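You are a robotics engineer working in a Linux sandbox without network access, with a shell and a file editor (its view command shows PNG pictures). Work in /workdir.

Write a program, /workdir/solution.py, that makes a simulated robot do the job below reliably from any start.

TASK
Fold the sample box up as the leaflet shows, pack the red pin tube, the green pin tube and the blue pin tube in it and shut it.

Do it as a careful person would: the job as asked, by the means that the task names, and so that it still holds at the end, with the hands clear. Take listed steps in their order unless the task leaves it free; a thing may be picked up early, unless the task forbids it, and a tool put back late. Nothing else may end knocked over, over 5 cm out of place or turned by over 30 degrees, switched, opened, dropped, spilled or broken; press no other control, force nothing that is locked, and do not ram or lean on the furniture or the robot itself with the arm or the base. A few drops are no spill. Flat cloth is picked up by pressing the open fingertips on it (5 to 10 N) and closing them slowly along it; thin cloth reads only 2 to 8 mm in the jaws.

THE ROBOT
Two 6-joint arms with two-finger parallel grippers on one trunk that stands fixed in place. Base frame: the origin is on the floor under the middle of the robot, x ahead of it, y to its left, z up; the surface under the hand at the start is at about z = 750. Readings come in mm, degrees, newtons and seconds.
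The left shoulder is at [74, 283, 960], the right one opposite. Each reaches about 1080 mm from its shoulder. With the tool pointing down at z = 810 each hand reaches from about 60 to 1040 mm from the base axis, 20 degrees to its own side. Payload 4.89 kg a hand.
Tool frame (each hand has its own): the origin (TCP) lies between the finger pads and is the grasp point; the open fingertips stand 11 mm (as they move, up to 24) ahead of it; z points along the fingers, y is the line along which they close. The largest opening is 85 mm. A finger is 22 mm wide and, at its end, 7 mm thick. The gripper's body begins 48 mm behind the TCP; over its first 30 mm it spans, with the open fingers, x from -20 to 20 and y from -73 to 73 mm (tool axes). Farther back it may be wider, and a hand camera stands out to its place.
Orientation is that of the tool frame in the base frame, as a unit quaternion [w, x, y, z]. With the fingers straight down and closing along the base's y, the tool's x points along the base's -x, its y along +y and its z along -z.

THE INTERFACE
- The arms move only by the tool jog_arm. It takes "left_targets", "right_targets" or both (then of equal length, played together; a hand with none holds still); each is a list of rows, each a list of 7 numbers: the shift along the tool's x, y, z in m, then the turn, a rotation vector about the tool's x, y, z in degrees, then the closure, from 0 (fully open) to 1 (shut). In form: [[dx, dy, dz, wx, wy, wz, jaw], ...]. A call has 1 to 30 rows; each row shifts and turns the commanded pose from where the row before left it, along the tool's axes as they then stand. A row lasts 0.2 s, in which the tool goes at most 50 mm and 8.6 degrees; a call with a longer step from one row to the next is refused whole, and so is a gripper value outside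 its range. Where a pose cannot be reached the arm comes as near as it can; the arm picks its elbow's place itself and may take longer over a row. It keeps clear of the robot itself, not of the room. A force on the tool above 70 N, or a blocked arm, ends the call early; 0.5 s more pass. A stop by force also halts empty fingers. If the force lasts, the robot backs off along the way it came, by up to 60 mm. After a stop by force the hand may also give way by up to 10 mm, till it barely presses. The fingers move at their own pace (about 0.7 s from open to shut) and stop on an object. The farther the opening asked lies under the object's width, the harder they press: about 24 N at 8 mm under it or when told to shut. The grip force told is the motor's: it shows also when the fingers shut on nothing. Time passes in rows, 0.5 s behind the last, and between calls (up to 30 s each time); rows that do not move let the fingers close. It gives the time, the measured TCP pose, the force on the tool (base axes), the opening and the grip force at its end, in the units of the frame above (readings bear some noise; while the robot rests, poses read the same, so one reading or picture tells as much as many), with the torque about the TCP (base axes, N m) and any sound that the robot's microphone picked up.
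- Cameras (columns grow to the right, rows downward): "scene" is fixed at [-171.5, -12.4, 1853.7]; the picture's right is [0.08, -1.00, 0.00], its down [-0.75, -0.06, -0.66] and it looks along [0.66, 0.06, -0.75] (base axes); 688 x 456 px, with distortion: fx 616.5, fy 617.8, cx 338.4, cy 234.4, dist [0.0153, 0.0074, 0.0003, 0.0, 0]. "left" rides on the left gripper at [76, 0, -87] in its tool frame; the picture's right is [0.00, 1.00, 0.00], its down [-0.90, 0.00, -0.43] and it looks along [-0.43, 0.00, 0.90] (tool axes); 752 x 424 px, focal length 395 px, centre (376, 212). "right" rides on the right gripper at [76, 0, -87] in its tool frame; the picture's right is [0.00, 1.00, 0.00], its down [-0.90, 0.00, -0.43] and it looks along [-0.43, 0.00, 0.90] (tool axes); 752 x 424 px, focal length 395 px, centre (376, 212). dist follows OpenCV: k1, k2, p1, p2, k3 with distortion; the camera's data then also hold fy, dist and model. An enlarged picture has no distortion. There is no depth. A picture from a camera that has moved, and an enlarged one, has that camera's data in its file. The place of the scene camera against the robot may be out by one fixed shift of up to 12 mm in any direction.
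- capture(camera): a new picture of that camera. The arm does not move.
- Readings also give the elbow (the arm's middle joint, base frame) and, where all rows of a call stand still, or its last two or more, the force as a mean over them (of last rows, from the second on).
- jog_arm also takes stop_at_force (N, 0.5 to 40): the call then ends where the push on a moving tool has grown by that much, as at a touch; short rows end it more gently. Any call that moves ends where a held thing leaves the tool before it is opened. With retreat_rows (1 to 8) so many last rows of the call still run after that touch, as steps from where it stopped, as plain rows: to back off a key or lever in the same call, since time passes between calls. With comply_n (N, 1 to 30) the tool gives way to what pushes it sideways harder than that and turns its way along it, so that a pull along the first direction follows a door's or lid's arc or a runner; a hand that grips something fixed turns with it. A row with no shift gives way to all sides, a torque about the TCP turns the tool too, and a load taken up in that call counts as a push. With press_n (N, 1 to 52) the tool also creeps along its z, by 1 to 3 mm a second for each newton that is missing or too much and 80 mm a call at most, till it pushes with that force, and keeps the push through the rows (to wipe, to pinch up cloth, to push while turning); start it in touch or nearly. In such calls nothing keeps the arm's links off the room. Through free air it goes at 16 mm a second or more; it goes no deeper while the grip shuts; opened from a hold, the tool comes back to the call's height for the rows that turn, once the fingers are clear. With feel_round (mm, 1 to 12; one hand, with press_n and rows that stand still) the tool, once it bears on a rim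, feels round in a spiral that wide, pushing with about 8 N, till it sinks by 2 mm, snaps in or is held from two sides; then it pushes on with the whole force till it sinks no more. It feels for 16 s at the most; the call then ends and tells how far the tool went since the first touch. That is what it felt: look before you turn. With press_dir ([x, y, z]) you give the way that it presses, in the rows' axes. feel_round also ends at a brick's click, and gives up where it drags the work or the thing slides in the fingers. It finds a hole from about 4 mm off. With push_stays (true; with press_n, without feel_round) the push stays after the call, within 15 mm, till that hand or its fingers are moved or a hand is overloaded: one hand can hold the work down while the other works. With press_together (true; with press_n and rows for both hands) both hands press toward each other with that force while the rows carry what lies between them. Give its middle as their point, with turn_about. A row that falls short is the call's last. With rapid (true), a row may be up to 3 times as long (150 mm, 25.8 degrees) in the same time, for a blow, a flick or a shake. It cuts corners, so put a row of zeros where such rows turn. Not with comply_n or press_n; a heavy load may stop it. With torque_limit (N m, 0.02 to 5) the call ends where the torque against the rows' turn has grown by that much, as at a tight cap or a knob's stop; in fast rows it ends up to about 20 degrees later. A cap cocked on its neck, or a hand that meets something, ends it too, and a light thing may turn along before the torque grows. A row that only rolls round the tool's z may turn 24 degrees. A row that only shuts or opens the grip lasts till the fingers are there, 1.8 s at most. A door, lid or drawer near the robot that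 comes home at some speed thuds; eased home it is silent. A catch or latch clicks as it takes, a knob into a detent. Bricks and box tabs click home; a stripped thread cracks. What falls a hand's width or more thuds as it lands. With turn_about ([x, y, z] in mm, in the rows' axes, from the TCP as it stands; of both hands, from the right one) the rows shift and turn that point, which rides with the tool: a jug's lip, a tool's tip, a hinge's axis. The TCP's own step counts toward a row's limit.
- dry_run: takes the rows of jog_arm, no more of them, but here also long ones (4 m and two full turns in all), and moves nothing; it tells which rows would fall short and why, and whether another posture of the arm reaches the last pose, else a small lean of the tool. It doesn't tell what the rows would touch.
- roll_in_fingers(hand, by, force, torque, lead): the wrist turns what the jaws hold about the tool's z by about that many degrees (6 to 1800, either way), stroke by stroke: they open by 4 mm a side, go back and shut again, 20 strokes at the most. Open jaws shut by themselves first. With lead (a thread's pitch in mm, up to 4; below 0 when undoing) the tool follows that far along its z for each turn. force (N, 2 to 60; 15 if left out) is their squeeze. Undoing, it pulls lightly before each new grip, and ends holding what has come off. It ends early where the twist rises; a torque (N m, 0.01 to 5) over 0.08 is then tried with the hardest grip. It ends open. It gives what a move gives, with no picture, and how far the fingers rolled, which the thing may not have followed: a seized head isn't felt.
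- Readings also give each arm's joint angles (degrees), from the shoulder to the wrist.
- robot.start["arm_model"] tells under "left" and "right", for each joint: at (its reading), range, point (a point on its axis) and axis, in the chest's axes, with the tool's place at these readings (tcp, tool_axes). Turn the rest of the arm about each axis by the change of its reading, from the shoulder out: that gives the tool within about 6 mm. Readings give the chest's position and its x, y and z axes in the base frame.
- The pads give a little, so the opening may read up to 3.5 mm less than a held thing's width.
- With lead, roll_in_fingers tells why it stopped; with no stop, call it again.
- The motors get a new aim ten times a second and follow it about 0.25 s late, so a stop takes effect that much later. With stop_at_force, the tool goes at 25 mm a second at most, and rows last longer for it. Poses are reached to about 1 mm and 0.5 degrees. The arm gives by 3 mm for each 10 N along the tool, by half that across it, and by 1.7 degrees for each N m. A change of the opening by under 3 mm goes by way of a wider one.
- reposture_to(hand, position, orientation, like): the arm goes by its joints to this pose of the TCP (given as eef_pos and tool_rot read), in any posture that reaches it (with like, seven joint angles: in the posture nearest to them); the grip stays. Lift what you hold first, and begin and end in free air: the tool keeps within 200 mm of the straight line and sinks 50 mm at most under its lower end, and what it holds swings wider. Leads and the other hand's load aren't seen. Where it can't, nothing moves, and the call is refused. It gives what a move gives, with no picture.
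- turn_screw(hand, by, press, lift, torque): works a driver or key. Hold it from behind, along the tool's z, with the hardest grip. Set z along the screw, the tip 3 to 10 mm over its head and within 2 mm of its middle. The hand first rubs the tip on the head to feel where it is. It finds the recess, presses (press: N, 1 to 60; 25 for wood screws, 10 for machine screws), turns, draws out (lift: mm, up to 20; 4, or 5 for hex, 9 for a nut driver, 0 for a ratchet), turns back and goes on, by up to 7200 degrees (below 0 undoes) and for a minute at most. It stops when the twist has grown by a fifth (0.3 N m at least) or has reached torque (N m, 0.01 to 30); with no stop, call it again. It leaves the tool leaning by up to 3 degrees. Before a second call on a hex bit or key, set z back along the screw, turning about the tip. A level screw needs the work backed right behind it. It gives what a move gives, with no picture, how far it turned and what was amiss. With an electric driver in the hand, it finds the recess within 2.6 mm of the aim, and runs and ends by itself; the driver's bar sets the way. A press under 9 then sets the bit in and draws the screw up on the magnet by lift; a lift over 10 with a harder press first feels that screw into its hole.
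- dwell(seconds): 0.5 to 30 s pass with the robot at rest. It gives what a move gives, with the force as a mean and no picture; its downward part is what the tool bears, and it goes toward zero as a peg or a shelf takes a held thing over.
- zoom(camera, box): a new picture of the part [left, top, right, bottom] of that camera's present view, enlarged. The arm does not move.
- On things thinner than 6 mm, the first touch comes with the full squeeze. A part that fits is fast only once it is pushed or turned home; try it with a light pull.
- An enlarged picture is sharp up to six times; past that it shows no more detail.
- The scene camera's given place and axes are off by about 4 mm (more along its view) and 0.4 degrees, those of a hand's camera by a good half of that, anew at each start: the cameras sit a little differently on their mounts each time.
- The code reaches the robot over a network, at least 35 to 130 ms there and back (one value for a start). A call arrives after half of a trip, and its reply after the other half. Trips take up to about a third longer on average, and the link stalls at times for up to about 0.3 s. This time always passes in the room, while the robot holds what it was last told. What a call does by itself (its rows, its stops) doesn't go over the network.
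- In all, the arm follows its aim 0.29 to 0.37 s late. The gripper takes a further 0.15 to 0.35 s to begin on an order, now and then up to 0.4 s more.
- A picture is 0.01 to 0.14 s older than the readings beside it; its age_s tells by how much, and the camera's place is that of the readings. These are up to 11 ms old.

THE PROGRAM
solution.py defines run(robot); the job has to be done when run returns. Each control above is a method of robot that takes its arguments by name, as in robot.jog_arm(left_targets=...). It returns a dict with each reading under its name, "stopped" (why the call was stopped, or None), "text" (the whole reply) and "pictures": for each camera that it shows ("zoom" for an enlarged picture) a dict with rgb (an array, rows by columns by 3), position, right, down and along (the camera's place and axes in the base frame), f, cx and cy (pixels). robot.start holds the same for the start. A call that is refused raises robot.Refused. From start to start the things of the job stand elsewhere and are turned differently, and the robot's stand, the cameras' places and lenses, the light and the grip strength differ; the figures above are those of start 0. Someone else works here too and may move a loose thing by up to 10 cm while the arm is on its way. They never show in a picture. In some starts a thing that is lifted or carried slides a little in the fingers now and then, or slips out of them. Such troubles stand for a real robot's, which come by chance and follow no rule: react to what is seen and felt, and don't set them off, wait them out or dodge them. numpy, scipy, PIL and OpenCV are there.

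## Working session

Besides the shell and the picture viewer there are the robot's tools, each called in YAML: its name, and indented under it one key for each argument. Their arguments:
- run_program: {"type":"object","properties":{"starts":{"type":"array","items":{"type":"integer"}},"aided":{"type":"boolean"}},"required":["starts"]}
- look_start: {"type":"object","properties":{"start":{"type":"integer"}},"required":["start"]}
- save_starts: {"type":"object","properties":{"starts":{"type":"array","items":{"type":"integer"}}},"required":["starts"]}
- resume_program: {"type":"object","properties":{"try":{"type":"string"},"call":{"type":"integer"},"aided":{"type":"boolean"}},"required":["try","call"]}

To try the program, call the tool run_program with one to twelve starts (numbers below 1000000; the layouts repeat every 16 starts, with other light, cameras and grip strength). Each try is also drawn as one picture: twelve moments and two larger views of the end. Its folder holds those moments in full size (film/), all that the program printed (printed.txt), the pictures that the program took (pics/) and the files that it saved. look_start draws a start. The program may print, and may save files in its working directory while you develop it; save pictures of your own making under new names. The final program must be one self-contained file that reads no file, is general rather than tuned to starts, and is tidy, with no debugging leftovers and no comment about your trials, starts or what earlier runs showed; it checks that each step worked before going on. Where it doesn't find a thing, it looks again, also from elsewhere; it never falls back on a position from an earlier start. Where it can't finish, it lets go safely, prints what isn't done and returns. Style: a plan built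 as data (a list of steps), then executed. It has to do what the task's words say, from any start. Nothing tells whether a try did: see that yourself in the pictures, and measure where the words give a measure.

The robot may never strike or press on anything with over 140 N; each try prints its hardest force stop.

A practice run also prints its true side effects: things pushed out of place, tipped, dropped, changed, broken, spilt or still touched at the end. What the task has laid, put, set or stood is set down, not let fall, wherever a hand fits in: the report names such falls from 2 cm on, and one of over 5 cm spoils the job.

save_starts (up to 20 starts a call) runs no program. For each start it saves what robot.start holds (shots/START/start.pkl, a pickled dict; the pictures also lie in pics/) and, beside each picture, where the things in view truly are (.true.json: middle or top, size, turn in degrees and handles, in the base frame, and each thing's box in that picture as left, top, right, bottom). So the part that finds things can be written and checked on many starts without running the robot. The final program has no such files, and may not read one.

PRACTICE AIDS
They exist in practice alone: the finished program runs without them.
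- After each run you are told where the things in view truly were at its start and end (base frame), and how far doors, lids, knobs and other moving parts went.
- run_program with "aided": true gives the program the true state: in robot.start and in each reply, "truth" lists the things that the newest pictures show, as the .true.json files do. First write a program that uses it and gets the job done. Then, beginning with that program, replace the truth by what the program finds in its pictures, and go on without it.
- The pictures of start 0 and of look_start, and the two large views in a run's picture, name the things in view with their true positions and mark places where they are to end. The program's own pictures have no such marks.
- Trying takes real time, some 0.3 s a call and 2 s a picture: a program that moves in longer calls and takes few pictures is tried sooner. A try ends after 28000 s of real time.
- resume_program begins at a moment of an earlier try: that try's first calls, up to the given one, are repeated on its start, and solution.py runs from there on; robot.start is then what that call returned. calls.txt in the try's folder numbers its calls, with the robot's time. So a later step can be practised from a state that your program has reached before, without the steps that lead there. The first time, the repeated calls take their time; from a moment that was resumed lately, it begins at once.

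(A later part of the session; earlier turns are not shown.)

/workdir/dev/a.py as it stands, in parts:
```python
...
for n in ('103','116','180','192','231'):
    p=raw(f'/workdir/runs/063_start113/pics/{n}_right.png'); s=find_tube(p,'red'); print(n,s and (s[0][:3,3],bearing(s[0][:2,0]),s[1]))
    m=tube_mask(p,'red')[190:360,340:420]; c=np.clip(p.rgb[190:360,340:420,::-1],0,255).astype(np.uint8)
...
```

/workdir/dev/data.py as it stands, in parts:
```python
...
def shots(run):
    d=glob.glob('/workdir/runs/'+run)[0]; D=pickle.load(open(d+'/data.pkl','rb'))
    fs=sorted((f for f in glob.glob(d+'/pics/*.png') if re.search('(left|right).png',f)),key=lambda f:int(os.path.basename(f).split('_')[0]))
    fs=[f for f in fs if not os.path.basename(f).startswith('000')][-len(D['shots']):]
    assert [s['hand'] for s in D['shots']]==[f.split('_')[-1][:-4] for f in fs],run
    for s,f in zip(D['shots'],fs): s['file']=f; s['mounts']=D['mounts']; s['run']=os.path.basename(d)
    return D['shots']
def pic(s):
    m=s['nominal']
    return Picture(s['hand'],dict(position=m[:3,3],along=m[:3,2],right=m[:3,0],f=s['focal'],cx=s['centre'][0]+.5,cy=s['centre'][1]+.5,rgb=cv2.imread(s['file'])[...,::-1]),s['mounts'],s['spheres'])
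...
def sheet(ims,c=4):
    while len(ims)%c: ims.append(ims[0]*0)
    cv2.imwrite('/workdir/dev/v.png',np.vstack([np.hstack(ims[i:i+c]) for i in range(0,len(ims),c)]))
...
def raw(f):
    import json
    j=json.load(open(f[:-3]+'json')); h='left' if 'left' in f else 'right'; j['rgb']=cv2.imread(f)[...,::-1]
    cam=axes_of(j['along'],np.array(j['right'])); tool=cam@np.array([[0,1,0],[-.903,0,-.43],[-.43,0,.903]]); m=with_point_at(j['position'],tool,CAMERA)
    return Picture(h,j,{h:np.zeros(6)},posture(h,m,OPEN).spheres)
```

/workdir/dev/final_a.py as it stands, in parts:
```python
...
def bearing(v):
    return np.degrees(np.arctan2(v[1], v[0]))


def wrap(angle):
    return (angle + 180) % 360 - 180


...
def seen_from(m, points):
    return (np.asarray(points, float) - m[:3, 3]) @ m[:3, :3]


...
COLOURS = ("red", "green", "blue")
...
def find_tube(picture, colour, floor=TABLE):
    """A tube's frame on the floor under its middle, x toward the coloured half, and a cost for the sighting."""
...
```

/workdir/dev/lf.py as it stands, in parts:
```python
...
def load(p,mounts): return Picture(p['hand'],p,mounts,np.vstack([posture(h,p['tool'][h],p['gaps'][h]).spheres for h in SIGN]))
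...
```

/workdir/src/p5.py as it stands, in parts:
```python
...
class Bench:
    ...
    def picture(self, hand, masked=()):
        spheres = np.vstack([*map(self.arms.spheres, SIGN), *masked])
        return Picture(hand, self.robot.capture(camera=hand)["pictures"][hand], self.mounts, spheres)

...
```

```bash
cd /workdir; sed -n 250,560p src/p5.py
```

```text
        touch = standing(point, axes_of(-UP, -X_AXIS))
        hand = max(SIGN, key=lambda side: posture(side, touch).margin)
        self.land(hand, lifted(touch, 8), 0)
        stopped = not self.arms.move({hand: [(lifted(touch, -10), 0)] * 2}, 3, stop_at_force=5)
        self.release(hand)
        return stopped

    def on_table(self, points, margin=0):
        """Whether points in the leaflet's frame are surely that far inside the table's edges."""
        normals = heading(np.add.outer((0, 90, 180, 270), np.linspace(-LEAFLET_SKEW, LEAFLET_SKEW, 5)).ravel())
        return (points @ normals <= (self.table @ normals).max(0) - margin).all(-1)


class Job(Bench):
    """The actions of the plan and their checks."""

    def __init__(self, robot):
        super().__init__(robot)
        self.sides = ("left side", "right side")
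        self.carrying = False

    def angle(self, *names):
        return sum(self.box.angles[name] for name in names)

    # two-handed strokes

    def cast(self, stroke):
        """Chooses the working hand, its roll and the pinning hand's pose that leave the most room."""
        frame, height = self.box.frame, self.safe_height()
        card = np.vstack([self.box.raised_points(), self.box.folded(stroke.folds).raised_points()])
        holds = [(frame @ m, tilt) for m, tilt in leaning_poses(stroke.spots, (15, 27, 40))]
        holds = [(m, tilt) for m, tilt in holds if hand_distance(lifted(m, 10 * (m[2, 3] > TABLE + RIM)), card) > 7.5]
        path = placed(some(sum(stroke.legs[:-1], [])[:4:3] + stroke.legs[-1], 14) + stroke.back[-1:], frame)
        above = [(lifted(m, max(0, height - m[2, 3])), gap) for m, gap in (path[0], path[-1])]
        best = Cast(-np.inf, None, None, None)
        for worker in SIGN:
            pins = [(m, tilt, *self.spare(OTHER[worker], [(m, 0), (lifted(m, 70), 0)])) for m, tilt in holds]
            for roll in stroke.rolls:
                spare, swept = self.spare(worker, placed(above[:1] + path + above[1:], np.eye(4), roll))
                for hold, tilt, hold_spare, spheres in pins:
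                    if min(spare, hold_spare) > LEAST_SPARE:
                        room = clearance(spheres[:len(spheres) // 2], swept)
                        score = min(room, 40) + min(room, 5) + 0.3 * min(spare, hold_spare, 30) - 0.3 * tilt
                        if room > -8 and score > best.score:
                            best = Cast(score, worker, roll, hold)
        return best

    def pin(self, stroke):
        """Pins the box, makes sure of its place, and brings the other hand to the start of the stroke."""
        _, worker, roll, hold = self.cast(stroke)
        if worker is None:
            raise Trouble("the fold is out of reach")
        view = self.vantage(worker, posture(OTHER[worker], hold).spheres)
        self.go(worker, view, OPEN)
        self.press(OTHER[worker], hold, stroke.press)
        self.go(worker, view, OPEN)
        seen = self.confirm(self.picture(worker))
        if displacement(seen, self.box) > 2:
            self.box = seen
        start, gap = placed(stroke.legs[0], self.box.frame, roll)[0]
        self.land(worker, lifted(start, 4), gap, 25)
        return worker, roll

    def confirm(self, picture, play=10):
        """The box as one picture shows it, which must be near to where it was."""
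        box = refine_box([picture], self.box)[0]
        span = round(6 * picture.focal / distance_between(picture.camera, box.frame))
        _, matched, _, in_view = match_outline(picture, box, span)
        if len(matched) <= 0.62 * in_view or displacement(box, self.box) > play:
            raise Trouble("the box is not where it was")
        return box

    def draw(self, stroke, worker, roll):
        """Follows the legs of a stroke. The box goes along as far as the pinning hand gives way."""
        self.expect(stroke.folds)
        for leg in stroke.legs:
            before = carried(self.arms.measured(OTHER[worker]), TIP)
            self.follow({worker: placed(leg, self.box.frame, roll)})
            give = carried(self.arms.measured(OTHER[worker]), TIP) - before
            self.box = self.box.at(self.box.place + give * (1, 1, 0))

    def perform(self, stroke):
        worker, roll = self.pin(stroke)
        self.draw(stroke, worker, roll)
        if stroke.dwell:
            self.arms.wait(stroke.dwell)
        if stroke.back:
            self.follow({worker: placed(stroke.back, self.box.frame, roll)}, 15)
        self.go(worker, self.vantage(worker, self.arms.spheres(OTHER[worker])), OPEN)
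        self.release(OTHER[worker])

    def side_stroke(self, name, attempt=0):
        return crease(name, self.angle(name), 148 + 8 * attempt * (self.angle(name) > 50), 15, 83, attempt)

    def fold_side(self, index, attempt):
        if index == attempt == 0:
            self.sides = sorted(self.sides, key=lambda name: -self.cast(self.side_stroke(name)).score)
        self.clear_away(carried(self.box.frame @ PANELS[self.sides[index]].hinge, [(45, 0, 0), (67, 0, 0)]))
        self.perform(self.side_stroke(self.sides[index], attempt))

    def fold_ear(self, name, attempt):
        self.perform(swing_ear(name, min(175, (155 if "front" in name else 170) + 10 * attempt)))

    def straighten_side(self, name, attempt):
        self.perform(straighten(name, 2 + attempt))

    def front_wall(self):
        return self.angle("front wall"), self.angle("wall top", "inner wall")

    def stand_front_wall(self, attempt):
        self.perform(raise_front_wall(*self.front_wall(), attempt))

    def lock_front_wall(self, attempt):
        """Rolls the wall over and pinches it; the tabs click home as the other hand presses on its ridge."""
        stroke = roll_front_wall(*self.front_wall())
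        worker, roll = self.pin(stroke)
        holder = OTHER[worker]
        if attempt == 0:
            self.arms.clicks = 0
        self.draw(stroke, worker, roll)
        self.arms.wait(1)
        if self.arms.opening(worker) < 5 * CARD:
            self.release(holder)
            self.press(holder, self.ridge_pose(holder), 22)
            for gap in (8, 0, 8, 12):
                if self.arms.clicks < 2:
                    self.arms.grip(worker, gap)
                    self.arms.wait(1)
            self.release(holder, 40)
            self.step_aside(holder)
        self.follow({worker: placed(stroke.back, self.box.frame, roll)})
        self.release(worker, 70)
        self.release(holder)

    def is_locked(self):
        return self.arms.clicks > 0 and sum(self.front_wall()) > 250

    def ridge_pose(self, hand):
        """Where a hand presses on an end of the rolled wall, leaning away from the other one."""
        def merit(m):
            crosswise = abs(m[:3, 2] @ self.box.frame[:3, 1])
            return min(self.freedom(hand, [(m, 0), (lifted(m, 50), 0)]), 20) - 30 * crosswise

        return max((self.box.frame @ m for m, _ in leaning_poses([(-76, RIDGE, RIM + 5)], (32,))), key=merit)

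    # moving the box

    def reach(self, box, needs):
        return min(max(posture(hand, box.frame @ pose((x, y, 24), DOWN)).reach for hand in hands)
                   for hands, x, y in needs.points)

    def work_yaw(self, needs):
        """The lid points to the left along the leaflet's foot, as far as the wrists allow."""
        return min(bearing(self.leaflet.frame[:2, 0]) - 90, needs.yaw)

    def stations(self, needs):
        """Places for the box in front of the leaflet, the handiest first."""
        (right, _), (left, front) = self.table.min(0), self.table.max(0)
        yaw = self.work_yaw(needs)
        grid = itertools.product(np.arange(right + 110, left - 110, 15), np.arange(180, max(front - 85, 181), 20))
        boxes = [(self.box.at((*carried(self.leaflet.frame, (u, v, 0))[:2], yaw)), u, v) for u, v in grid]
        boxes.sort(key=lambda item: 0.1 * (abs(item[2] - 245) - item[1]) - min(self.reach(item[0], needs), 50))
        return [box for box, _, _ in boxes]

    def at_station(self, needs):
        _, distance, _ = seen_from(self.leaflet.frame, self.box.frame[:3, 3])
        skew = wrap(self.box.place[2] - self.work_yaw(needs))
        return abs(skew) < 10 and distance > 172 and self.reach(self.box, needs) > 10

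    def journey(self, goal, turn):
        """Places of the box on its way to the goal, kept off the leaflet while it turns."""
        boxes = []
        for share in np.linspace(0, 1, 6 + int(abs(turn) / 6)):
            middle = self.box.middle + (goal.middle - self.box.middle) * min(1, 2 * share)
            box = self.box.centred(middle, self.box.place[2] + turn * share)
            lack = min(20, 100 * share) - seen_from(self.leaflet.frame, box.points())[:, 1].min()
            boxes.append(box.centred(middle + self.leaflet.frame[:3, 1] * max(0, lack) * (share > 0), box.place[2]))
        return boxes

    def haul(self, goal, grips):
        """The hand, grip and journey with the most spare that take the box to the goal by one of its walls."""
        turn, options = wrap(goal.place[2] - self.box.place[2]), []
        for turn in [turn] + [turn - 360 * np.sign(turn)] * int(abs(turn) > 110):
            boxes = self.journey(goal, turn)
            for hand, grip, roll in itertools.product(SIGN, grips, ROLLS):
                path = [(box.frame @ grip @ roll, 35) for box in boxes]
                spare = self.spare(hand, placed(path[:1], pose(UP * 60)) + path)[0]
                options.append((min(spare, 30) - 0.01 * abs(turn), hand, grip @ roll, boxes))
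        return max(options, key=lambda option: option[0], default=(-np.inf, None, None, None))

    def drag(self, hand, grip, boxes, gap, lift):
        self.step_aside(OTHER[hand])
        self.land(hand, boxes[0].frame @ grip, gap + 22)
        self.arms.grip(hand, gap)
        self.box = boxes[-1]
        self.follow({hand: [(lifted(box.frame @ grip, lift), gap) for box in boxes] + [(self.box.frame @ grip, gap)]},
                    15, 6)
        self.arms.grip(hand, gap + 18)
        self.release(hand, 50)

    def bring(self, needs, attempt):
        """Lays aside the tubes that are in the way or, if there are none, drags the box to a station by a wall."""
        if self.is_locked():
            gap, lift, grips = 7, 0, [with_point_at((0, RIDGE, 27), DOWN, TIP)]
        else:
            astride_side = with_point_at((1, 0, 14), axes_of(-UP, Y_AXIS), TIP)
            gap, lift, grips = 0, 2, [PANELS[name].hinge @ astride_side for name in self.sides if self.angle(name) > 65]
        for goal in self.stations(needs)[:60]:
            spare, hand, grip, boxes = self.haul(goal, grips)
            if spare < LEAST_SPARE:
                continue
            zone = np.vstack([box.points() for box in boxes] + [carried(goal.frame, FINGER_ROOM)])
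            if self.parking(zone) is not None:
                if not self.clear_away(zone):
                    self.drag(hand, grip, boxes, gap, lift)
                return
        raise Trouble("there is no room to work on the box")

    # tubes

    def parking(self, zone):
        """New places for the tubes that lie in a zone, or None if the table has no room for them."""
        zone, moves = cKDTree(zone[:, :2]), {}
        places = {colour: tube for colour, tube in self.tubes.items() if colour not in self.packed}
        in_the_way = [colour for colour, tube in places.items()
                      if zone.query(carried(tube, TUBE_LINE)[:, :2])[0].min() < 28]
        if not in_the_way:
            return moves
        grid = itertools.product(*(np.arange(a, b, 12) for a, b in zip(self.table.min(0), self.table.max(0))), (0, 90))
        spots = [self.leaflet.frame @ spot for spot in itertools.starmap(planar, grid)
                 if self.on_table(carried(spot, TUBE_LINE[1:-1])[:, :2], 12).all()]
        lines = np.array([carried(spot, TUBE_LINE) for spot in spots])
        rooms = zone.query(lines[..., :2], distance_upper_bound=200)[0].min(1).clip(0, 120)
        off_card = cKDTree(self.box.points()).query(lines, distance_upper_bound=20)[0].min(1) > 20
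        for colour in in_the_way:
            others = cKDTree(np.vstack([carried(m, TUBE_LINE) for c, m in places.items() if c != colour] + [UP]))
            free = np.flatnonzero((rooms > 38) & off_card & (others.query(lines)[0].min(1) > 43))
            free = sorted(free, key=lambda i: 0.3 * distance_between(spots[i], places[colour]) - rooms[i])
            spot = next((spots[i] for i in free if self.leaflet.clearance(tube_spheres(spots[i])) > 32
                         and self.carrier(places[colour], spots[i])[0] > 15), None)
            if spot is None:
                return None
            places[colour] = moves[colour] = spot
        return moves

    def clear_away(self, zone):
        """Moves the tubes out of a zone. Returns whether there were any."""
        moves = self.parking(zone)
        if moves is None:
            raise Trouble("there is no room to lay the tubes aside")
        for colour, spot in moves.items():
            self.carry(colour, spot, spot, 36)
        return bool(moves)

    def carrier(self, tube, place):
        """The spare, hand and grip with which a tube is best taken to a place."""
        options = []
        for hand, roll in itertools.product(SIGN, ROLLS):
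            ends = [self.spare(hand, [(lifted(m @ TUBE_GRIP @ roll, z), 40) for z in (0, 90)])[0]
                    for m in (tube, place, place @ ROLLS[1])]
            twist = abs(posture(hand, tube @ TUBE_GRIP @ roll).roll)
            options.append((min(ends[0], max(ends[1:]), 40) - 0.01 * twist, hand, TUBE_GRIP @ roll))
        return max(options, key=lambda option: option[0] - 3 * SIGN[option[1]])

    def inspect(self, hand, colour):
        """Looks at a tube from close above, following it if it is not where it was."""
        for attempt in range(6):
            if colour not in self.tubes:
                self.spot_tubes(self.overview(attempt))
                continue
            tube = self.tubes.pop(colour)
            hovers = [lifted(tube @ TUBE_GRIP @ roll @ pose(X_AXIS * 25), 90) for roll in ROLLS]
            self.step_aside(OTHER[hand])
            self.go(hand, min(hovers, key=lambda m: abs(posture(hand, m).roll)), OPEN)
            picture = self.picture(hand)
            sighting = find_tube(picture, colour)
            if sighting and cKDTree(self.box.points()).query(sighting[0][:3, 3])[0] < 8:
                sighting = find_tube(picture, colour, TABLE + CARD)
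            if sighting:
                self.tubes[colour] = sighting[0]
                if distance_between(sighting[0], tube) < 15:
                    return picture
        raise Trouble(f"the {colour} tube is not found")

    def pick(self, colour, place):
        hand = self.carrier(self.tubes[colour], place)[1] if colour in self.tubes else "right"
        self.inspect(hand, colour)
        tube = self.tubes[colour]
        spare, hand, grip = self.carrier(tube, place)
        if spare < 0:
            raise Trouble(f"the {colour} tube is out of reach")
        self.step_aside(OTHER[hand])
        self.land(hand, tube @ grip, 36 if tube[2, 3] == TABLE else 24, 30)
        self.arms.grip(hand, 0)
        self.carrying = True
        self.follow({hand: [(lifted(tube @ grip, TABLE + CARRY - tube[2, 3]), 0)] * 2}, 10)
        if not self.holds_tube(hand):
            raise Trouble(f"the {colour} tube is not in the hand")
        return hand, grip

    def holds_tube(self, hand):
        return self.carrying and self.arms.gap[hand] == 0 and abs(self.arms.opening(hand) - TUBE_WIDTH) < 5

    def hover(self, hand, grip, place):
        """Takes a held tube to above a place. Returns which way round it will lie there."""
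        def merit(roll):
            m = place @ roll @ grip
            twist = posture(hand, m).roll - posture(hand, self.arms.aim[hand]).roll
            return min(self.spare(hand, [(m, 24)])[0], 15) - 0.01 * abs(twist)

        roll = max(ROLLS, key=merit)
```

```bash
cd /workdir; sed -n 560,810p src/p5.py; cat dev/data.py; cat dev/mk
```

```text
        roll = max(ROLLS, key=merit)
        above = lifted(place @ roll @ grip, TABLE + CARRY - place[2, 3])
        self.go(hand, above, 0, above[2, 3], carrying=True)
        if not self.holds_tube(hand):
            raise Trouble("a tube slipped out of the hand")
        return roll

    def lower(self, hand, goal):
        self.follow({hand: [(lifted(goal, (self.arms.aim[hand] - goal)[2, 3]), 0)]})
        self.arms.move({hand: [(lifted(goal, -0.5), 0)]}, 5, stop_at_force=8)
        if self.arms.measured(hand)[2, 3] > goal[2, 3] + 12:
            raise Trouble("a tube met something on its way down")

    def carry(self, colour, landing, place, gap):
        """Lowers a tube at the landing and slides it to its place, or else takes it back. Returns a picture of it."""
        hand, grip = self.pick(colour, place)
        try:
            roll = self.hover(hand, grip, landing)
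            if place[2, 3] > TABLE:
                self.confirm(self.picture(hand), 7)
            self.lower(hand, landing @ roll @ grip)
        except Trouble:
            if self.holds_tube(hand):
                self.hover(hand, grip, self.tubes[colour])
            raise
        self.tubes[colour] = place @ roll
        self.follow({hand: [(self.tubes[colour] @ grip, 0)] * 2}, 4)
        self.arms.grip(hand, gap)
        self.carrying = False
        self.release(hand, 50)
        return self.inspect(hand, colour)

    def lane(self, y):
        return self.box.frame @ planar(0, y, z=CARD)

    def note_packed(self, colour, picture):
        into_box = np.linalg.inv(self.confirm(picture, 15).frame)
        sightings = {other: find_tube(picture, other, TABLE + CARD) for other in (*self.packed, colour)}
        self.packed.update({other: into_box @ sighting[0] for other, sighting in sightings.items() if sighting})

    def pack(self, colour, attempt):
        if colour in self.packed:
            self.tubes[colour] = self.box.frame @ self.packed.pop(colour)
        self.note_packed(colour, self.carry(colour, *map(self.lane, LANES[colour][:2]), 28))

    def shove(self, stance, gap, first, last, dwell=0.5):
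        """Pushes toward the front wall, from the first y to the last. The stance is relative to what is pushed."""
        start, end = (self.lane(y) @ stance for y in (first, last))
        _, hand, grip = self.carrier(start, end)
        self.step_aside(OTHER[hand])
        self.land(hand, start @ grip, gap)
        self.follow({hand: [(end @ grip, gap)]}, 4)
        self.arms.wait(dwell)
        self.follow({hand: [(start @ grip, gap)]}, 4)
        self.release(hand, 50)

    def revisit(self, colour):
        """Finds out anew where a tube lies in the box."""
        tube = self.tubes[colour] = self.box.frame @ self.packed[colour]
        self.note_packed(colour, self.inspect(self.carrier(tube, tube)[1], colour))

    def close_up(self, colour, attempt):
        """The edges of two spread fingers keep the tube square to the box."""
        if attempt:
            self.revisit(colour)
        first, last = self.rearmost(colour) + 7, LANES[colour][2] - attempt
        self.shove(planar(0, TUBE_WIDTH / 2 + FINGER_HALF_WIDTH, 90), 52, first, last)
        self.revisit(colour)

    def tuck_ear(self, name, attempt):
        """The back of a finger takes a back ear out of the way of the back wall."""
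        stance = planar(60 * np.sign(PANELS[name].hinge[0, 3]), FINGER_PROFILE[-1][0], z=4)
        self.expect({name: 94})
        self.shove(stance, 0, 72, 43 - 2 * attempt, 5 + 5 * attempt)

    def is_packed(self, colour):
        """The tube lies on the base, clear of where the wings will come."""
        if colour not in self.packed:
            return False
        x, y, _ = abs(carried(self.packed[colour], TUBE_LINE)).max(0)
        return x < TUBE_LENGTH / 2 + 4 and y < HALF_WIDTH - CARD

    def rearmost(self, colour):
        return carried(self.packed[colour], TUBE_LINE)[:, 1].max()

    def is_in_lane(self, colour):
        return self.rearmost(colour) < LANES[colour][2] + 8

    # the lid

    def fold_on_lid(self, name, top, dwell, rest, attempt):
        """Folds a wing or the flap, farther and longer if it has sprung back too far before."""
        more = attempt * (self.angle(name) > rest / 2)
        self.perform(crease(name, self.angle(name), min(180, top + 10 * more), dwell + 3 * more, rest, attempt))

    def lift_lid(self, attempt):
        """An ear that reaches over the back wall holds it down, so the ears are pushed in before another attempt."""
        if attempt and self.angle("back wall") < 12:
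            for name in BACK_EARS:
                self.tuck_ear(name, attempt)
        self.perform(raise_lid())

    def is_raised(self):
        """The back wall has given way, and a hand can get behind the lid."""
        return self.angle("back wall") >= 18 and self.angle("back wall", "lid") >= 55

    def take_lid(self):
        """Gets an open hand behind the lid, with the back wall upright. Returns that hand and its roll."""
        stroke = bring_lid_over()
        if self.angle("back wall", "lid") < 135:
            hand, roll = self.pin(stroke)
            self.follow({hand: placed(stroke.legs[0], self.box.frame, roll)}, 15)
            self.release(OTHER[hand], 25)
            self.arms.shift(OTHER[hand], -80 * self.box.frame[:3, 1], 25)
        else:
            hand, (end, gap) = "left", placed(stroke.legs[0], self.box.frame)[-1]
            self.step_aside(OTHER[hand])
            roll = self.best_roll(hand, [(end, gap)])
            self.land(hand, end @ roll, gap)
        return hand, roll

    def shut_lid(self, attempt):
        """One hand holds the lid ajar, the other bends the flap in behind the front wall, and both go down."""
        rear, roll = self.take_lid()
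        front, hinge = OTHER[rear], self.box.frame @ BACK

        def lid(*path):
            return placed(path, hinge, roll)

        def flap(*stages):
            return placed(itertools.starmap(bend_flap, stages), hinge, front_roll)

        self.follow({rear: lid(tip_lid(90, 46, 70), tip_lid(90, 56, 70), straddle_lid(28, 3), straddle_lid(22))})
        self.expect({"back wall": 90, "lid": 68})
        front_roll = self.best_roll(front, placed([bend_flap(17, 110)], hinge))
        self.land(front, *flap((24, 20, (-6, 8)))[0], 20)
        self.follow({front: flap((24, 20), (24, 40), (24, 55), (23, 70), (22, 85), (22, 100), (22, 116), (22, 116))}, 5)
        self.expect({"back wall": 88, "lid": 92, "flap": 88})
        self.follow({rear: lid(*map(straddle_lid, (21, 18, 14, 10, 3))),
                     front: flap((20, 115), (17, 112), (17, 112), (17, 112), (17, 112, (-5, 0)))}, 2, 2)
        self.follow({front: flap((17, 112, (-30, 3)))}, 5)
        self.follow({rear: lid(straddle_lid(-3))}, 3, 2)
        self.arms.wait(10 + 5 * attempt)
        self.follow({rear: [(self.arms.aim[rear] @ pose(UP * -back), OPEN) for back in (15, 30)]}, 3)
        self.engaged.clear()
        self.step_aside(rear)

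    def is_shut(self):
        """The lid can only stay level with its wings and flap inside."""
        return self.angle("back wall") > 78 and self.angle("back wall", "lid") > 176

    # letting go

    def let_go(self):
        """Sets down what a hand holds and takes both hands clear of the work."""
        for hand in SIGN:
            aim = self.arms.aim[hand]
            if self.holds_tube(hand):
                self.arms.move({hand: [(lifted(aim, TABLE + (TUBE_GRIP - aim)[2, 3]), 0)]}, 5, stop_at_force=8)
                self.arms.grip(hand, TUBE_WIDTH + 8)
            elif self.arms.opening(hand) > self.arms.gap[hand] + 1:
                self.arms.grip(hand, max(50, self.arms.opening(hand)))
        for hand in sorted(SIGN, key=lambda hand: -self.arms.aim[hand][2, 3]):
            if self.arms.aim[hand][2, 3] < self.safe_height():
                self.release(hand, 50)
        self.carrying = False
        self.engaged.clear()
        for hand in (*SIGN, *SIGN):
            with suppress(Trouble):
                self.step_aside(hand)


# ---------------------------------------------------------------- the plan

# The action is given the number of its attempt. It is repeated, with a fresh look each time, until done() holds.
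# The setup is another step, which has to hold before each attempt.
Step = namedtuple("Step", "name action done setup tries", defaults=(None, 4))


def build_plan(job):
    def folded(name, least):
        return lambda: job.angle(name) >= least

    def station(part, needs):
        return Step(f"bring the {part} within reach of both hands", partial(job.bring, needs),
                    partial(job.at_station, needs), tries=6)

    def side(index, which, setup):
        return Step(f"fold up the {which} side", partial(job.fold_side, index),
                    lambda: job.angle(job.sides[index]) >= 76, setup)

    def packing(colour):
        return [Step(f"pack the {colour} pin tube", partial(job.pack, colour), partial(job.is_packed, colour), tray, 6),
                Step(f"push the {colour} pin tube to the front", partial(job.close_up, colour),
                     partial(job.is_in_lane, colour))]

    tray, lid = station("tray", TRAY_REACH), station("lid", LID_REACH)
    return [
        Step("find the blank, the leaflet and the tubes", job.survey, lambda: job.surveyed),
        Step("feel how far the table reaches", job.feel_table, lambda: bool(job.stations(TRAY_REACH))),
        side(0, "first", None),
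        side(1, "second", tray),
        *(Step(f"fold in the {name}", partial(job.fold_ear, name), folded(name, 65), tray) for name in EARS),
        *(Step(f"straighten the {name}", partial(job.straighten_side, name), folded(name, 76), tray)
          for name in job.sides),
        Step("stand the front wall up", job.stand_front_wall, folded("front wall", 20), tray),
        Step("roll the front wall over the ears and lock its tabs", job.lock_front_wall, job.is_locked, tray, 6),
        *(step for colour in COLOURS for step in packing(colour)),
        *(Step(f"push in the {name}", partial(job.tuck_ear, name), folded(name, 88)) for name in BACK_EARS),
        *(Step(f"fold up the {name}", partial(job.fold_on_lid, name, 180, 1, 95), folded(name, 88), lid, 5)
          for name in ("left wing", "right wing")),
        Step("fold up the flap", partial(job.fold_on_lid, "flap", 118, 0, 57), folded("flap", 47), lid, 5),
        Step("raise the back wall and the lid", job.lift_lid, job.is_raised, lid),
        Step("shut the lid with its wings and flap inside", job.shut_lid, job.is_shut)]


def guarded(job, step, action):
    """Runs an action. Returns whether it ended without trouble; if not, the hands have let go."""
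    try:
        action()
    except (Trouble, job.robot.Refused) as trouble:
        print(f"{step.name}: {trouble}")
        job.let_go()
        return False
    return True


def carry_out(job, step):
    for attempt in range(step.tries):
        if step.setup and not (step.setup.done() or carry_out(job, step.setup)):
            return False
        guarded(job, step, partial(step.action, attempt))
        seen = guarded(job, step, job.look) or guarded(job, step, job.look)
        if seen and step.done():
            return True
        if job.surveyed and not seen:
            return False
    return False


def run(robot):
    job = Job(robot)
    plan = build_plan(job)
    while plan and carry_out(job, plan[0]):
        print("done:", plan.pop(0).name)
    for step in plan:
        print("not done:", step.name)
    job.let_go()
import pickle,glob,sys,os,re,time
exec(''.join(open(f'/workdir/src/p{i}.py').read()+'\n' for i in range(1,6)))
np.set_printoptions(precision=1, suppress=True, linewidth=200)
SHORT=lambda n:''.join(w[0] for w in n.split()).upper()
def brief(a): return ' '.join(f'{SHORT(n)}{v:.0f}' for n,v in a.items() if abs(v)>1.5)
def shots(run):
    d=glob.glob('/workdir/runs/'+run)[0]; D=pickle.load(open(d+'/data.pkl','rb'))
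    fs=sorted((f for f in glob.glob(d+'/pics/*.png') if re.search('(left|right).png',f)),key=lambda f:int(os.path.basename(f).split('_')[0]))
    fs=[f for f in fs if not os.path.basename(f).startswith('000')][-len(D['shots']):]
    assert [s['hand'] for s in D['shots']]==[f.split('_')[-1][:-4] for f in fs],run
    for s,f in zip(D['shots'],fs): s['file']=f; s['mounts']=D['mounts']; s['run']=os.path.basename(d)
    return D['shots']
def pic(s):
    m=s['nominal']
    return Picture(s['hand'],dict(position=m[:3,3],along=m[:3,2],right=m[:3,0],f=s['focal'],cx=s['centre'][0]+.5,cy=s['centre'][1]+.5,rgb=cv2.imread(s['file'])[...,::-1]),s['mounts'],s['spheres'])
def true_box(s):
    t=s['truth']; b=t['sample box']
    return FLAT.at((*b['centre'][:2],b['yaw'])).folded({n:t[n]['now'] for n in PANELS if n in t and 'now' in t[n]})
def looks(run):
    S=[s for s in shots(run) if s['why'].startswith('look')]
    return list(zip(S[::2],S[1::2]))
def crop(p,box,s,draw=False,size=(400,300),sc=1.6):
    im=cv2.imread(s['file']); c=p.project(box.frame[:3,3]+box.frame[:3,1]*40+UP*20)
    M=np.array([[sc,0,size[0]/2-sc*c[0]],[0,sc,size[1]/2-sc*c[1]]]); im=cv2.warpAffine(im,M,size,flags=cv2.INTER_CUBIC)
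    im=(255*(im/255.)**.8).astype(np.uint8)
    if draw:
        for f in box.faces()[1::2]: cv2.polylines(im,[np.int32((p.project(f)*sc+M[:,2])*16)],True,(0,255,0),1,cv2.LINE_AA,4)
    cv2.putText(im,f"{s['run']} {s['call']}",(3,12),0,.4,(0,255,255)); return im
def sheet(ims,c=4):
    while len(ims)%c: ims.append(ims[0]*0)
    cv2.imwrite('/workdir/dev/v.png',np.vstack([np.hstack(ims[i:i+c]) for i in range(0,len(ims),c)]))
class FA:
    def spheres(s,h): return posture(h,s.aim[h],s.gap[h]).spheres
def job_at(run,step):
    D=pickle.load(open(glob.glob('/workdir/runs/'+run)[0]+'/data.pkl','rb')); st=pickle.loads(next(x for x in D['states'] if x['step'].startswith(step))['state'])
    job=Job.__new__(Job); job.mounts=st['mounts']; job.box=Box(*st['box']); job.leaflet=Leaflet.__new__(Leaflet); job.leaflet.__dict__=st['leaflet']; job.__dict__.update(st['rest']); job.arms=FA(); job.arms.aim=dict(ASIDE); job.arms.gap={h:0 for h in SIGN}; return job
def who(a,b):
    d=np.linalg.norm(a[:, None, :3] - b[None, :, :3], axis=2) - a[:, None, 3] - b[None, :, 3]; return round(d.min()),tuple(map(int,np.unravel_index(d.argmin(),d.shape)))
def raw(f):
    import json
    j=json.load(open(f[:-3]+'json')); h='left' if 'left' in f else 'right'; j['rgb']=cv2.imread(f)[...,::-1]
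    cam=axes_of(j['along'],np.array(j['right'])); tool=cam@np.array([[0,1,0],[-.903,0,-.43],[-.43,0,.903]]); m=with_point_at(j['position'],tool,CAMERA)
    return Picture(h,j,{h:np.zeros(6)},posture(h,m,OPEN).spheres)
#!/usr/bin/env python3
"""mk [true] [stop=NAME] [resume=RUN:STEP_PREFIX] [extra=file] | final"""
import sys,pickle,glob
A=dict((a.split('=',1)+[True])[:2] for a in sys.argv[1:])
s=''.join(open(f'/workdir/src/p{i}.py').read().rstrip('\n')+'\n\n\n' for i in range(1,6)).rstrip('\n')+'\n'
if 'final' not in A:
    R=None
    if 'resume' in A:
        run,step=A['resume'].split(':'); d=glob.glob(f'/workdir/runs/{run}')[0]
        R=next(x for x in pickle.load(open(d+'/data.pkl','rb'))['states'] if x['step'].startswith(step)); R['step']=A.get('as',R['step']); print(d.split('/')[-1],'call',R['call'],R['step'])
    s+=f"\nTRUE_FOLDS={'true' in A}\nPEEK={A.get('peek')!r}\nSTOP={A.get('stop')!r}\nRESUME={R!r}\n"+open('/workdir/src/t_dev.py').read()
    if 'extra' in A: s+=open('/workdir/dev/'+A['extra']).read()
compile(s,'solution.py','exec'); open('/workdir/solution.py','w').write(s)
```

```bash
cd /workdir/dev; cat > g2.py <<'EOF'
exec(open('data.py').read())
import collections
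old=tube_mask
def new(picture, colour):
    red, green, blue = np.log(picture.rgb).transpose(2, 0, 1)
    lead = {"red": red - green - 0.2, "green": green - np.maximum(red, blue) + 0.1,
            "blue": (blue - red - 0.1) * (blue > green + 0.1)}[colour]
    plain = lead > 0.27
    if not plain.any(): return np.uint8(plain)
    index = COLOURS.index(colour)
    excess = picture.rgb[..., index] - np.delete(picture.rgb, index, axis=2).max(2)
    return np.uint8(plain | (excess > 0.6 * np.median(excess[plain])))
fs=[f'/workdir/runs/063_start113/pics/{n}_right.png' for n in (103,116,180,192,231)]
ims=[]
for f in fs:
    p=raw(f)
    for c in COLOURS:
        out=[]
        for fn in (old,new):
            tube_mask=fn; s=find_tube(p,c); out.append(None if not s else (s[0][:2,3].round(1),round(bearing(s[0][:,0]),1),round(s[1],2)))
        i=COLOURS.index(c); ex=p.rgb[..., i] - np.delete(p.rgb, i, axis=2).max(2); m=old(p,c)>0
        print(f[-13:],c,out, m.sum(), new(p,c).sum(), np.percentile(ex[m],(10,50,90)) if m.any() else None, 'card',np.percentile(ex[p.card>.9],(50,99)))
    im=cv2.imread(f); im2=im.copy()
    for c in COLOURS:
        im2[new(p,c)>0]=(0,255,255); im2[old(p,c)>0]=(255,0,255)
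    ims+=[im,im2]
sheet(ims[:6],2)
EOF
python3 g2.py
```

```text
103_right.png red [None, (array([549.5,  14.7]), np.float64(44.6), np.float64(1.32))] 1293 1746 [50.3 78.1 81.7] card [21.8 24.8]
103_right.png green [None, None] 4878 4924 [18.2 22.9 34.5] card [-21.8  -2.1]
103_right.png blue [None, None] 3464 3499 [29.  44.2 56. ] card [-55.9  -6.2]
116_right.png red [None, (array([549.4,  14.7]), np.float64(44.7), np.float64(1.32))] 1242 1756 [49.5 72.7 75.9] card [20. 23.]
116_right.png green [None, None] 4266 4300 [16.2 21.3 32.1] card [-20.   -1.5]
116_right.png blue [None, None] 3391 3438 [25.9 39.2 50.3] card [-51.7  -5.4]
180_right.png red [None, (array([549.5,  14.5]), np.float64(44.8), np.float64(1.28))] 1218 1633 [53.3 77.5 81.1] card [21.  24.2]
180_right.png green [None, None] 5019 5071 [17.3 22.1 33.8] card [-21.   -2.6]
180_right.png blue [None, None] 0 0 None card [-54.5  -7.9]
192_right.png red [None, (array([549.4,  14.8]), np.float64(44.8), np.float64(1.19))] 1236 1629 [51.7 75.3 79.4] card [20.7 23.5]
192_right.png green [None, None] 4657 4699 [16.6 21.7 33.7] card [-20.7  -2.3]
192_right.png blue [None, None] 0 0 None card [-53.4  -7.5]
231_right.png red [(array([547.5,  13. ]), np.float64(44.9), np.float64(1.81)), (array([549.2,  14.7]), np.float64(44.8), np.float64(1.29))] 1272 1733 [50.2 73.2 77.1] card [20.2 23. ]
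231_right.png green [None, None] 4825 4879 [16.2 21.2 32.3] card [-20.2  -2. ]
231_right.png blue [None, None] 0 0 None card [-52.  -6.]
```

View /workdir/dev/v.png

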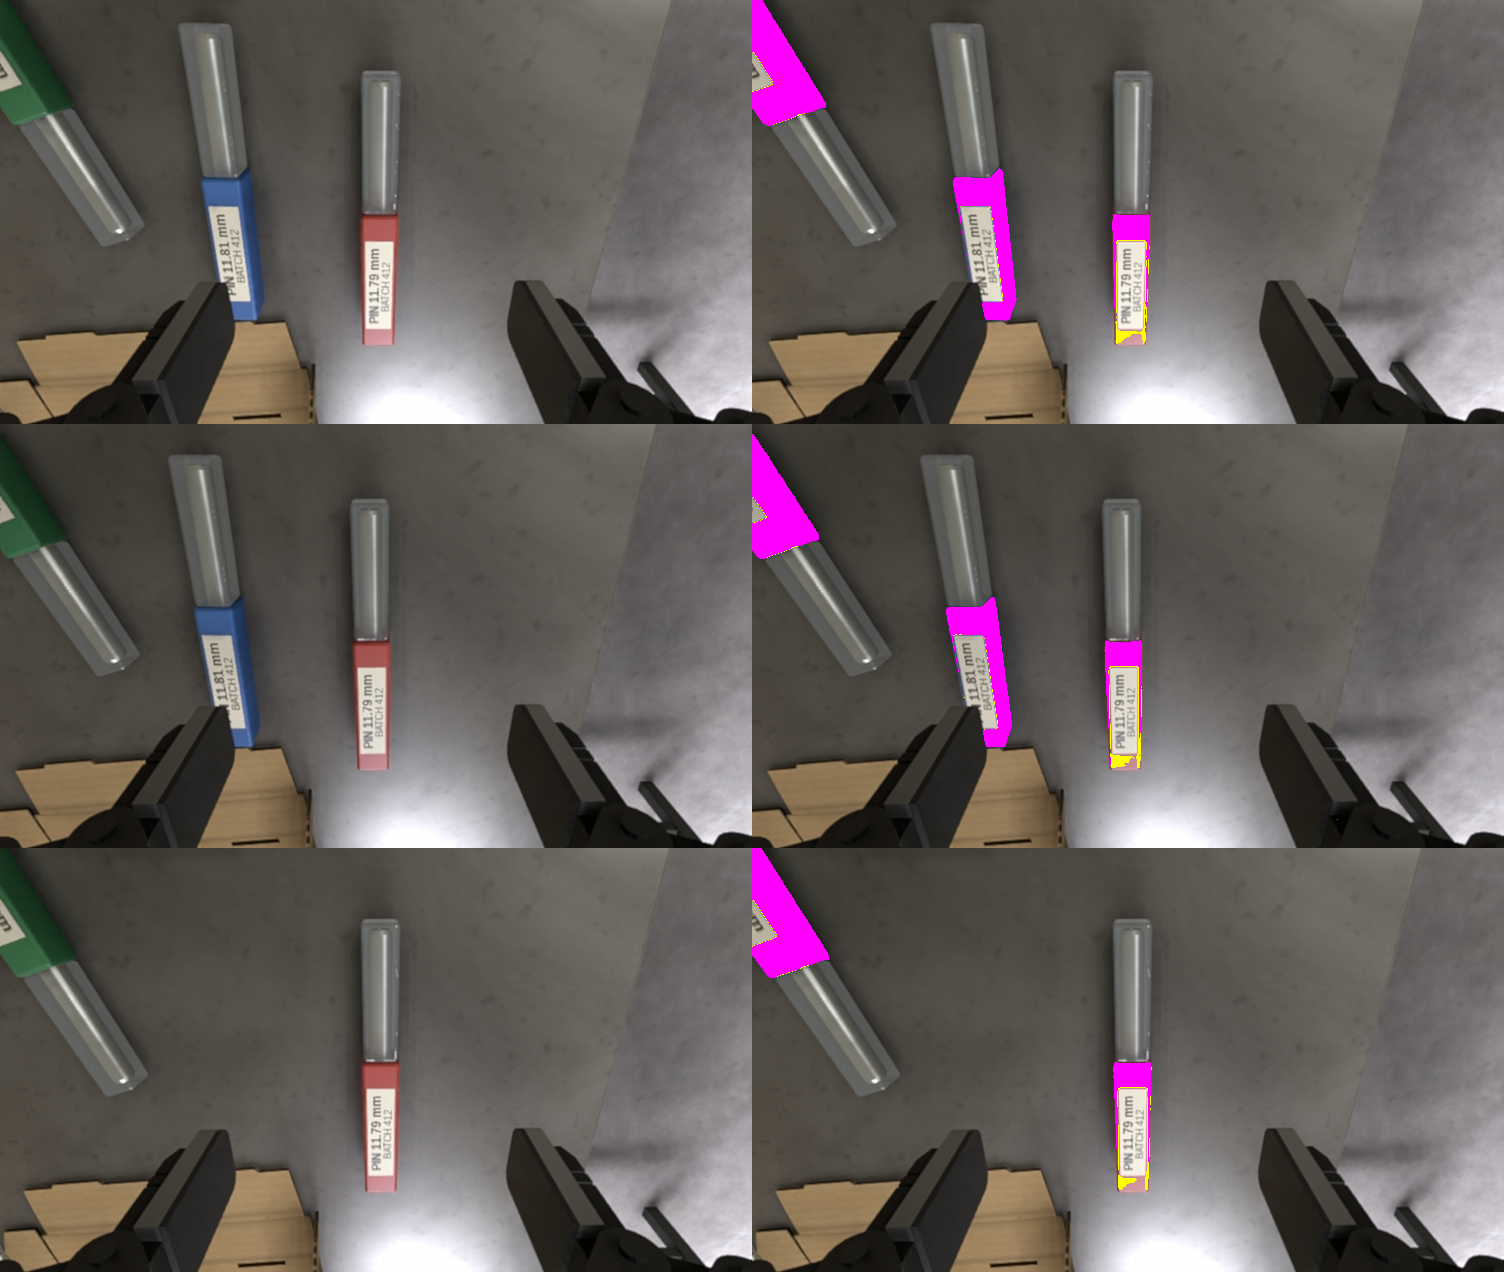

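```bash
cd /workdir/dev; ls -d ../runs/05[4-9]* ../runs/06* | tr '\n' ' '; cat > g2.py <<'EOF'
exec(open('data.py').read())
old=tube_mask
def new(picture, colour):
    def lead(red, green, blue):
        return {"red": (red - green) * (red - green > 2 * (green - blue)), "green": green - np.maximum(red, blue),
                "blue": (blue - red) * (blue - green > (blue - red) / 4)}[colour]
    channels = picture.rgb.transpose(2, 0, 1)
    plain, excess = lead(*np.log(channels)) > {"red": 0.47, "green": 0.17, "blue": 0.37}[colour], lead(*channels)
    return np.uint8(plain | (excess > max(15, 0.6 * np.median(np.append(excess[plain], 255)))))
if __name__=='__main__':
  fs=[f'/workdir/runs/063_start113/pics/{n}_right.png' for n in (103,116,180,192,231)]
  for f in fs:
    tube_mask=new; s=find_tube(raw(f),'red'); print(s[0][:2,3],round(bearing(s[0][:,0]),1),round(s[1],2))
  s=shots(os.path.basename(sorted(glob.glob('/workdir/runs/060*'))[0]))
  print(s[3]['truth'].keys()); print(s[3]['truth'].get('red pin tube')); print({x['why'] for x in s})
EOF
python3 g2.py
```

```text
../runs/054_start13 ../runs/054_start17 ../runs/054_start18 ../runs/054_start20 ../runs/054_start23 ../runs/054_start24 ../runs/054_start26 ../runs/054_start27 ../runs/054_start28 ../runs/054_start30 ../runs/054_start31 ../runs/054_start32 ../runs/055_start35 ../runs/055_start37 ../runs/055_start38 ../runs/055_start39 ../runs/055_start40 ../runs/055_start41 ../runs/055_start42 ../runs/055_start43 ../runs/055_start45 ../runs/055_start46 ../runs/055_start47 ../runs/055_start49 ../runs/056_start41 ../runs/057_start48 ../runs/057_start50 ../runs/057_start51 ../runs/057_start52 ../runs/057_start53 ../runs/057_start54 ../runs/057_start57 ../runs/057_start58 ../runs/057_start60 ../runs/057_start61 ../runs/057_start62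 ../runs/057_start63 ../runs/058_start53 ../runs/059_start53 ../runs/060_start0 ../runs/060_start1 ../runs/060_start11 ../runs/060_start14 ../runs/060_start2 ../runs/060_start3 ../runs/060_start4 ../runs/060_start5 ../runs/060_start6 ../runs/060_start7 ../runs/060_start8 ../runs/060_start9 ../runs/061_start64 ../runs/061_start65 ../runs/061_start66 ../runs/061_start67 ../runs/061_start68 ../runs/061_start69 ../runs/061_start70 ../runs/061_start71 ../runs/061_start72 ../runs/061_start73 ../runs/061_start74 ../runs/061_start75 ../runs/062_start53 ../runs/063_start108 ../runs/063_start109 ../runs/063_start110 ../runs/063_start111 ../runs/063_start112 ../runs/063_start113 ../runs/063_start114 ../runs/063_start115 ../runs/063_start116 ../runs/063_start117 ../runs/063_start118 ../runs/063_start119 [549.5  14.7] 44.7 1.36
[549.5  14.8] 44.6 1.5
[549.6  14.6] 44.7 1.47
[549.5  14.9] 44.6 1.36
[549.4  14.8] 44.7 1.36
dict_keys(['sample box', 'red pin tube', 'inside', 'green pin tube', 'blue pin tube', 'left side', 'left back ear', 'back wall', 'left front ear', 'front wall', 'left wing', 'lid', 'wall top', 'inner wall', 'right side', 'right back ear', 'right front ear'])
{'name': 'red pin tube', 'centre': [454.0, -95.0, 760.0], 'size': [160.0, 20.0, 20.0], 'yaw': 59.0, 'tilt': 0, 'foot_top_z': [750.0, 770.0]}
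{'pin/perform', 'pin/take_lid', 'overview/survey', 'inspect/inspect', 'pin/lock_front_wall', 'carry/pack', 'survey/guarded', 'look/survey', 'look/guarded'}
```

```bash
cd /workdir/dev; cat > g3.py <<'EOF'
exec(open('g2.py').read().replace("__name__=='__main__'","False"))
from multiprocessing import Pool
def one(run):
    global tube_mask
    R=[]
    for s in shots(os.path.basename(run)):
        if not ('survey' in s['why'] or 'inspect' in s['why']): continue
        p=pic(s)
        for c in COLOURS:
            t=(s.get('truth') or {}).get(c+' pin tube'); out=[]
            fl=t['foot_top_z'][0] if t else 750
            for fn in (old,new):
                tube_mask=fn; out.append(find_tube(p,c,fl))
            R.append((s['run'],s['call'],s['why'],c,t,out,int(old(p,c).sum()),int(new(p,c).sum())))
    return R
with Pool(2) as P: R=sum(P.map(one,sorted(glob.glob('/workdir/runs/06[01]*'))),[])
pickle.dump(R,open('/tmp/R.pkl','wb'))
EOF
time OMP_NUM_THREADS=1 python3 g3.py; cat > g4.py <<'EOF'
exec(open('data.py').read())
R=pickle.load(open('/tmp/R.pkl','rb'))
for why in ('survey','inspect'):
  for c in COLOURS:
    S=[r for r in R if why in r[2] and r[3]==c]
    print(why,c,len(S),'found',[sum(r[5][k] is not None and r[5][k][1]<5.5 for r in S) for k in (0,1)],'only old',sum(bool(r[5][0]) and not r[5][1] for r in S),'only new',sum(bool(r[5][1]) and not r[5][0] for r in S),'growth',np.percentile([r[7]/r[6] for r in S if r[6]>100],(0,50,100)).round(2).tolist())
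    for k in (0,1):
        E=np.array([[*seen_from(r[5][k][0],r[4]['centre'])[:2],wrap(2*(bearing(r[5][k][0][:,0])-r[4]['yaw']))/2] for r in S if r[4] and r[5][k] and r[5][k][1]<5.5])
        print('   ',k,len(E),'mean',E.mean(0),'sd',E.std(0),'max',abs(E).max(0))
for r in R:
    if 'inspect' in r[2] and bool(r[5][0])!=bool(r[5][1]): print(r[:4],[None if not o else round(o[1],2) for o in r[5]],r[6:])
EOF
python3 g4.py
```

```text
survey red 192 found [np.int64(43), np.int64(43)] only old 0 only new 0 growth [1.0, 1.07, 1.36]
    0 22 mean [0.7 0.3 0.3] sd [15.3  1.7  0.6] max [70.9  3.6  1.8]
    1 22 mean [0.8 0.1 0.2] sd [15.3  1.8  0.6] max [70.7  3.9  2. ]
survey green 192 found [np.int64(53), np.int64(53)] only old 0 only new 0 growth [1.0, 1.02, 2.56]
    0 28 mean [ 1.   0.2 -0.1] sd [13.8  1.4  0.5] max [72.2  2.9  1.3]
    1 28 mean [ 1.   0.2 -0.1] sd [13.8  1.3  0.5] max [72.2  2.9  1.3]
survey blue 192 found [np.int64(66), np.int64(63)] only old 3 only new 0 growth [1.0, 1.01, 6.24]
    0 33 mean [ 0.6  0.4 -0.1] sd [12.5  1.5  0.5] max [70.6  2.8  1.2]
    1 31 mean [ 0.9  0.4 -0.1] sd [12.8  1.6  0.4] max [70.6  2.8  1. ]
inspect red 404 found [np.int64(260), np.int64(263)] only old 1 only new 4 growth [0.82, 1.02, 5.42]
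    0 131 mean [-0.5  0.4  0.1] sd [6.2 1.5 0.6] max [67.7  4.7  2.2]
    1 133 mean [-0.6  0.6  0.2] sd [6.2 2.  0.7] max [67.7  9.5  3.5]
inspect green 404 found [np.int64(217), np.int64(217)] only old 0 only new 0 growth [1.0, 1.01, 2.06]
    0 113 mean [ 0.  -0.4  0.2] sd [6.7 1.6 0.7] max [68.8  6.4  3.1]
    1 113 mean [-0.  -0.4  0.2] sd [6.7 1.6 0.6] max [68.8  6.7  3.1]
inspect blue 404 found [np.int64(155), np.int64(140)] only old 16 only new 0 growth [1.0, 1.01, 10.94]
    0 87 mean [ 3.6 -0.4 -0.1] sd [16.5  1.6  0.6] max [70.7  4.5  2.2]
    1 78 mean [ 2.3 -0.3 -0.1] sd [13.7  1.6  0.6] max [70.7  4.8  2.2]
('060_start1', 636, 'overview/inspect', 'red') [None, np.float64(4.8)] (173, 439)
('060_start1', 636, 'overview/inspect', 'blue') [np.float64(2.17), None] (712, 7791)
('060_start2', 613, 'overview/inspect', 'red') [None, np.float64(4.8)] (288, 523)
('060_start3', 417, 'inspect/inspect', 'blue') [np.float64(4.87), None] (7267, 7597)
('060_start3', 441, 'inspect/inspect', 'blue') [np.float64(4.83), None] (7273, 7628)
('060_start3', 569, 'overview/inspect', 'red') [None, np.float64(6.26)] (224, 481)
('060_start3', 569, 'overview/inspect', 'blue') [np.float64(7.86), None] (1115, 3153)
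('060_start5', 486, 'inspect/inspect', 'blue') [np.float64(1.16), None] (5251, 5503)
('060_start7', 517, 'inspect/inspect', 'blue') [np.float64(1.24), None] (3981, 4050)
('060_start8', 433, 'overview/inspect', 'blue') [np.float64(2.4), None] (633, 1204)
('060_start8', 487, 'overview/inspect', 'blue') [np.float64(2.3), None] (648, 1090)
('060_start9', 406, 'inspect/inspect', 'blue') [np.float64(1.14), None] (3277, 4236)
('060_start9', 409, 'inspect/inspect', 'blue') [np.float64(1.92), None] (4713, 6342)
('061_start65', 532, 'inspect/inspect', 'blue') [np.float64(2.24), None] (2247, 2589)
('061_start65', 555, 'inspect/inspect', 'blue') [np.float64(1.83), None] (2397, 2570)
('061_start69', 381, 'inspect/inspect', 'blue') [np.float64(1.1), None] (7124, 7881)
('061_start69', 453, 'inspect/inspect', 'blue') [np.float64(1.07), None] (3232, 3494)
('061_start70', 521, 'inspect/inspect', 'red') [np.float64(2.26), None] (1868, 1895)
('061_start70', 521, 'inspect/inspect', 'blue') [np.float64(1.02), None] (2904, 3187)
('061_start73', 351, 'inspect/inspect', 'blue') [np.float64(1.5), None] (5668, 6585)
('061_start73', 523, 'inspect/inspect', 'red') [None, np.float64(2.37)] (2354, 2341)
real	0m41.161s
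user	1m15.172s
sys	0m1.253s
```

```bash
cd /workdir/dev; cat > g5.py <<'EOF'
exec(open('g2.py').read().replace("__name__=='__main__'","False"))
R=pickle.load(open('/tmp/R.pkl','rb'))
ims=[]
def show(run,call,c):
    s=next(s for s in shots(run) if s['call']==call); p=pic(s); im=cv2.imread(s['file']); im[new(p,c)>0]=(0,255,255); im[old(p,c)>0]=(255,0,255)
    cv2.putText(im,f"{run} {call} {c}",(3,22),0,.7,(0,255,255),2); ims.append(cv2.resize(im,None,fx=.5,fy=.5,interpolation=cv2.INTER_AREA))
for r in R:
    o=r[5][0]
    if o and r[4] and abs(seen_from(o[0],r[4]['centre'])[0])>15 and o[1]<5.5: print(r[:4],round(o[1],2),r[4]['foot_top_z']); show(r[0],r[1],r[3])
for a in (('060_start5',486),('060_start9',406),('061_start69',381),('061_start70',521)): show(*a,'blue')
sheet(ims,4)
EOF
python3 g5.py
```

```text
('060_start2', 12, 'survey/guarded', 'green') 5.46 [750.0, 770.0]
('060_start3', 417, 'inspect/inspect', 'blue') 4.87 [750.0, 770.0]
('060_start3', 441, 'inspect/inspect', 'blue') 4.83 [750.0, 770.0]
('060_start4', 126, 'inspect/inspect', 'blue') 4.97 [750.0, 770.0]
('060_start4', 454, 'inspect/inspect', 'blue') 4.46 [750.0, 770.0]
('060_start4', 482, 'inspect/inspect', 'blue') 5.28 [750.0, 770.0]
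('060_start5', 23, 'survey/guarded', 'red') 4.9 [750.0, 770.0]
('060_start5', 23, 'survey/guarded', 'blue') 4.82 [750.0, 770.0]
('060_start5', 596, 'inspect/inspect', 'green') 4.29 [753.0, 773.0]
('060_start7', 134, 'inspect/inspect', 'red') 3.89 [750.0, 770.0]
```

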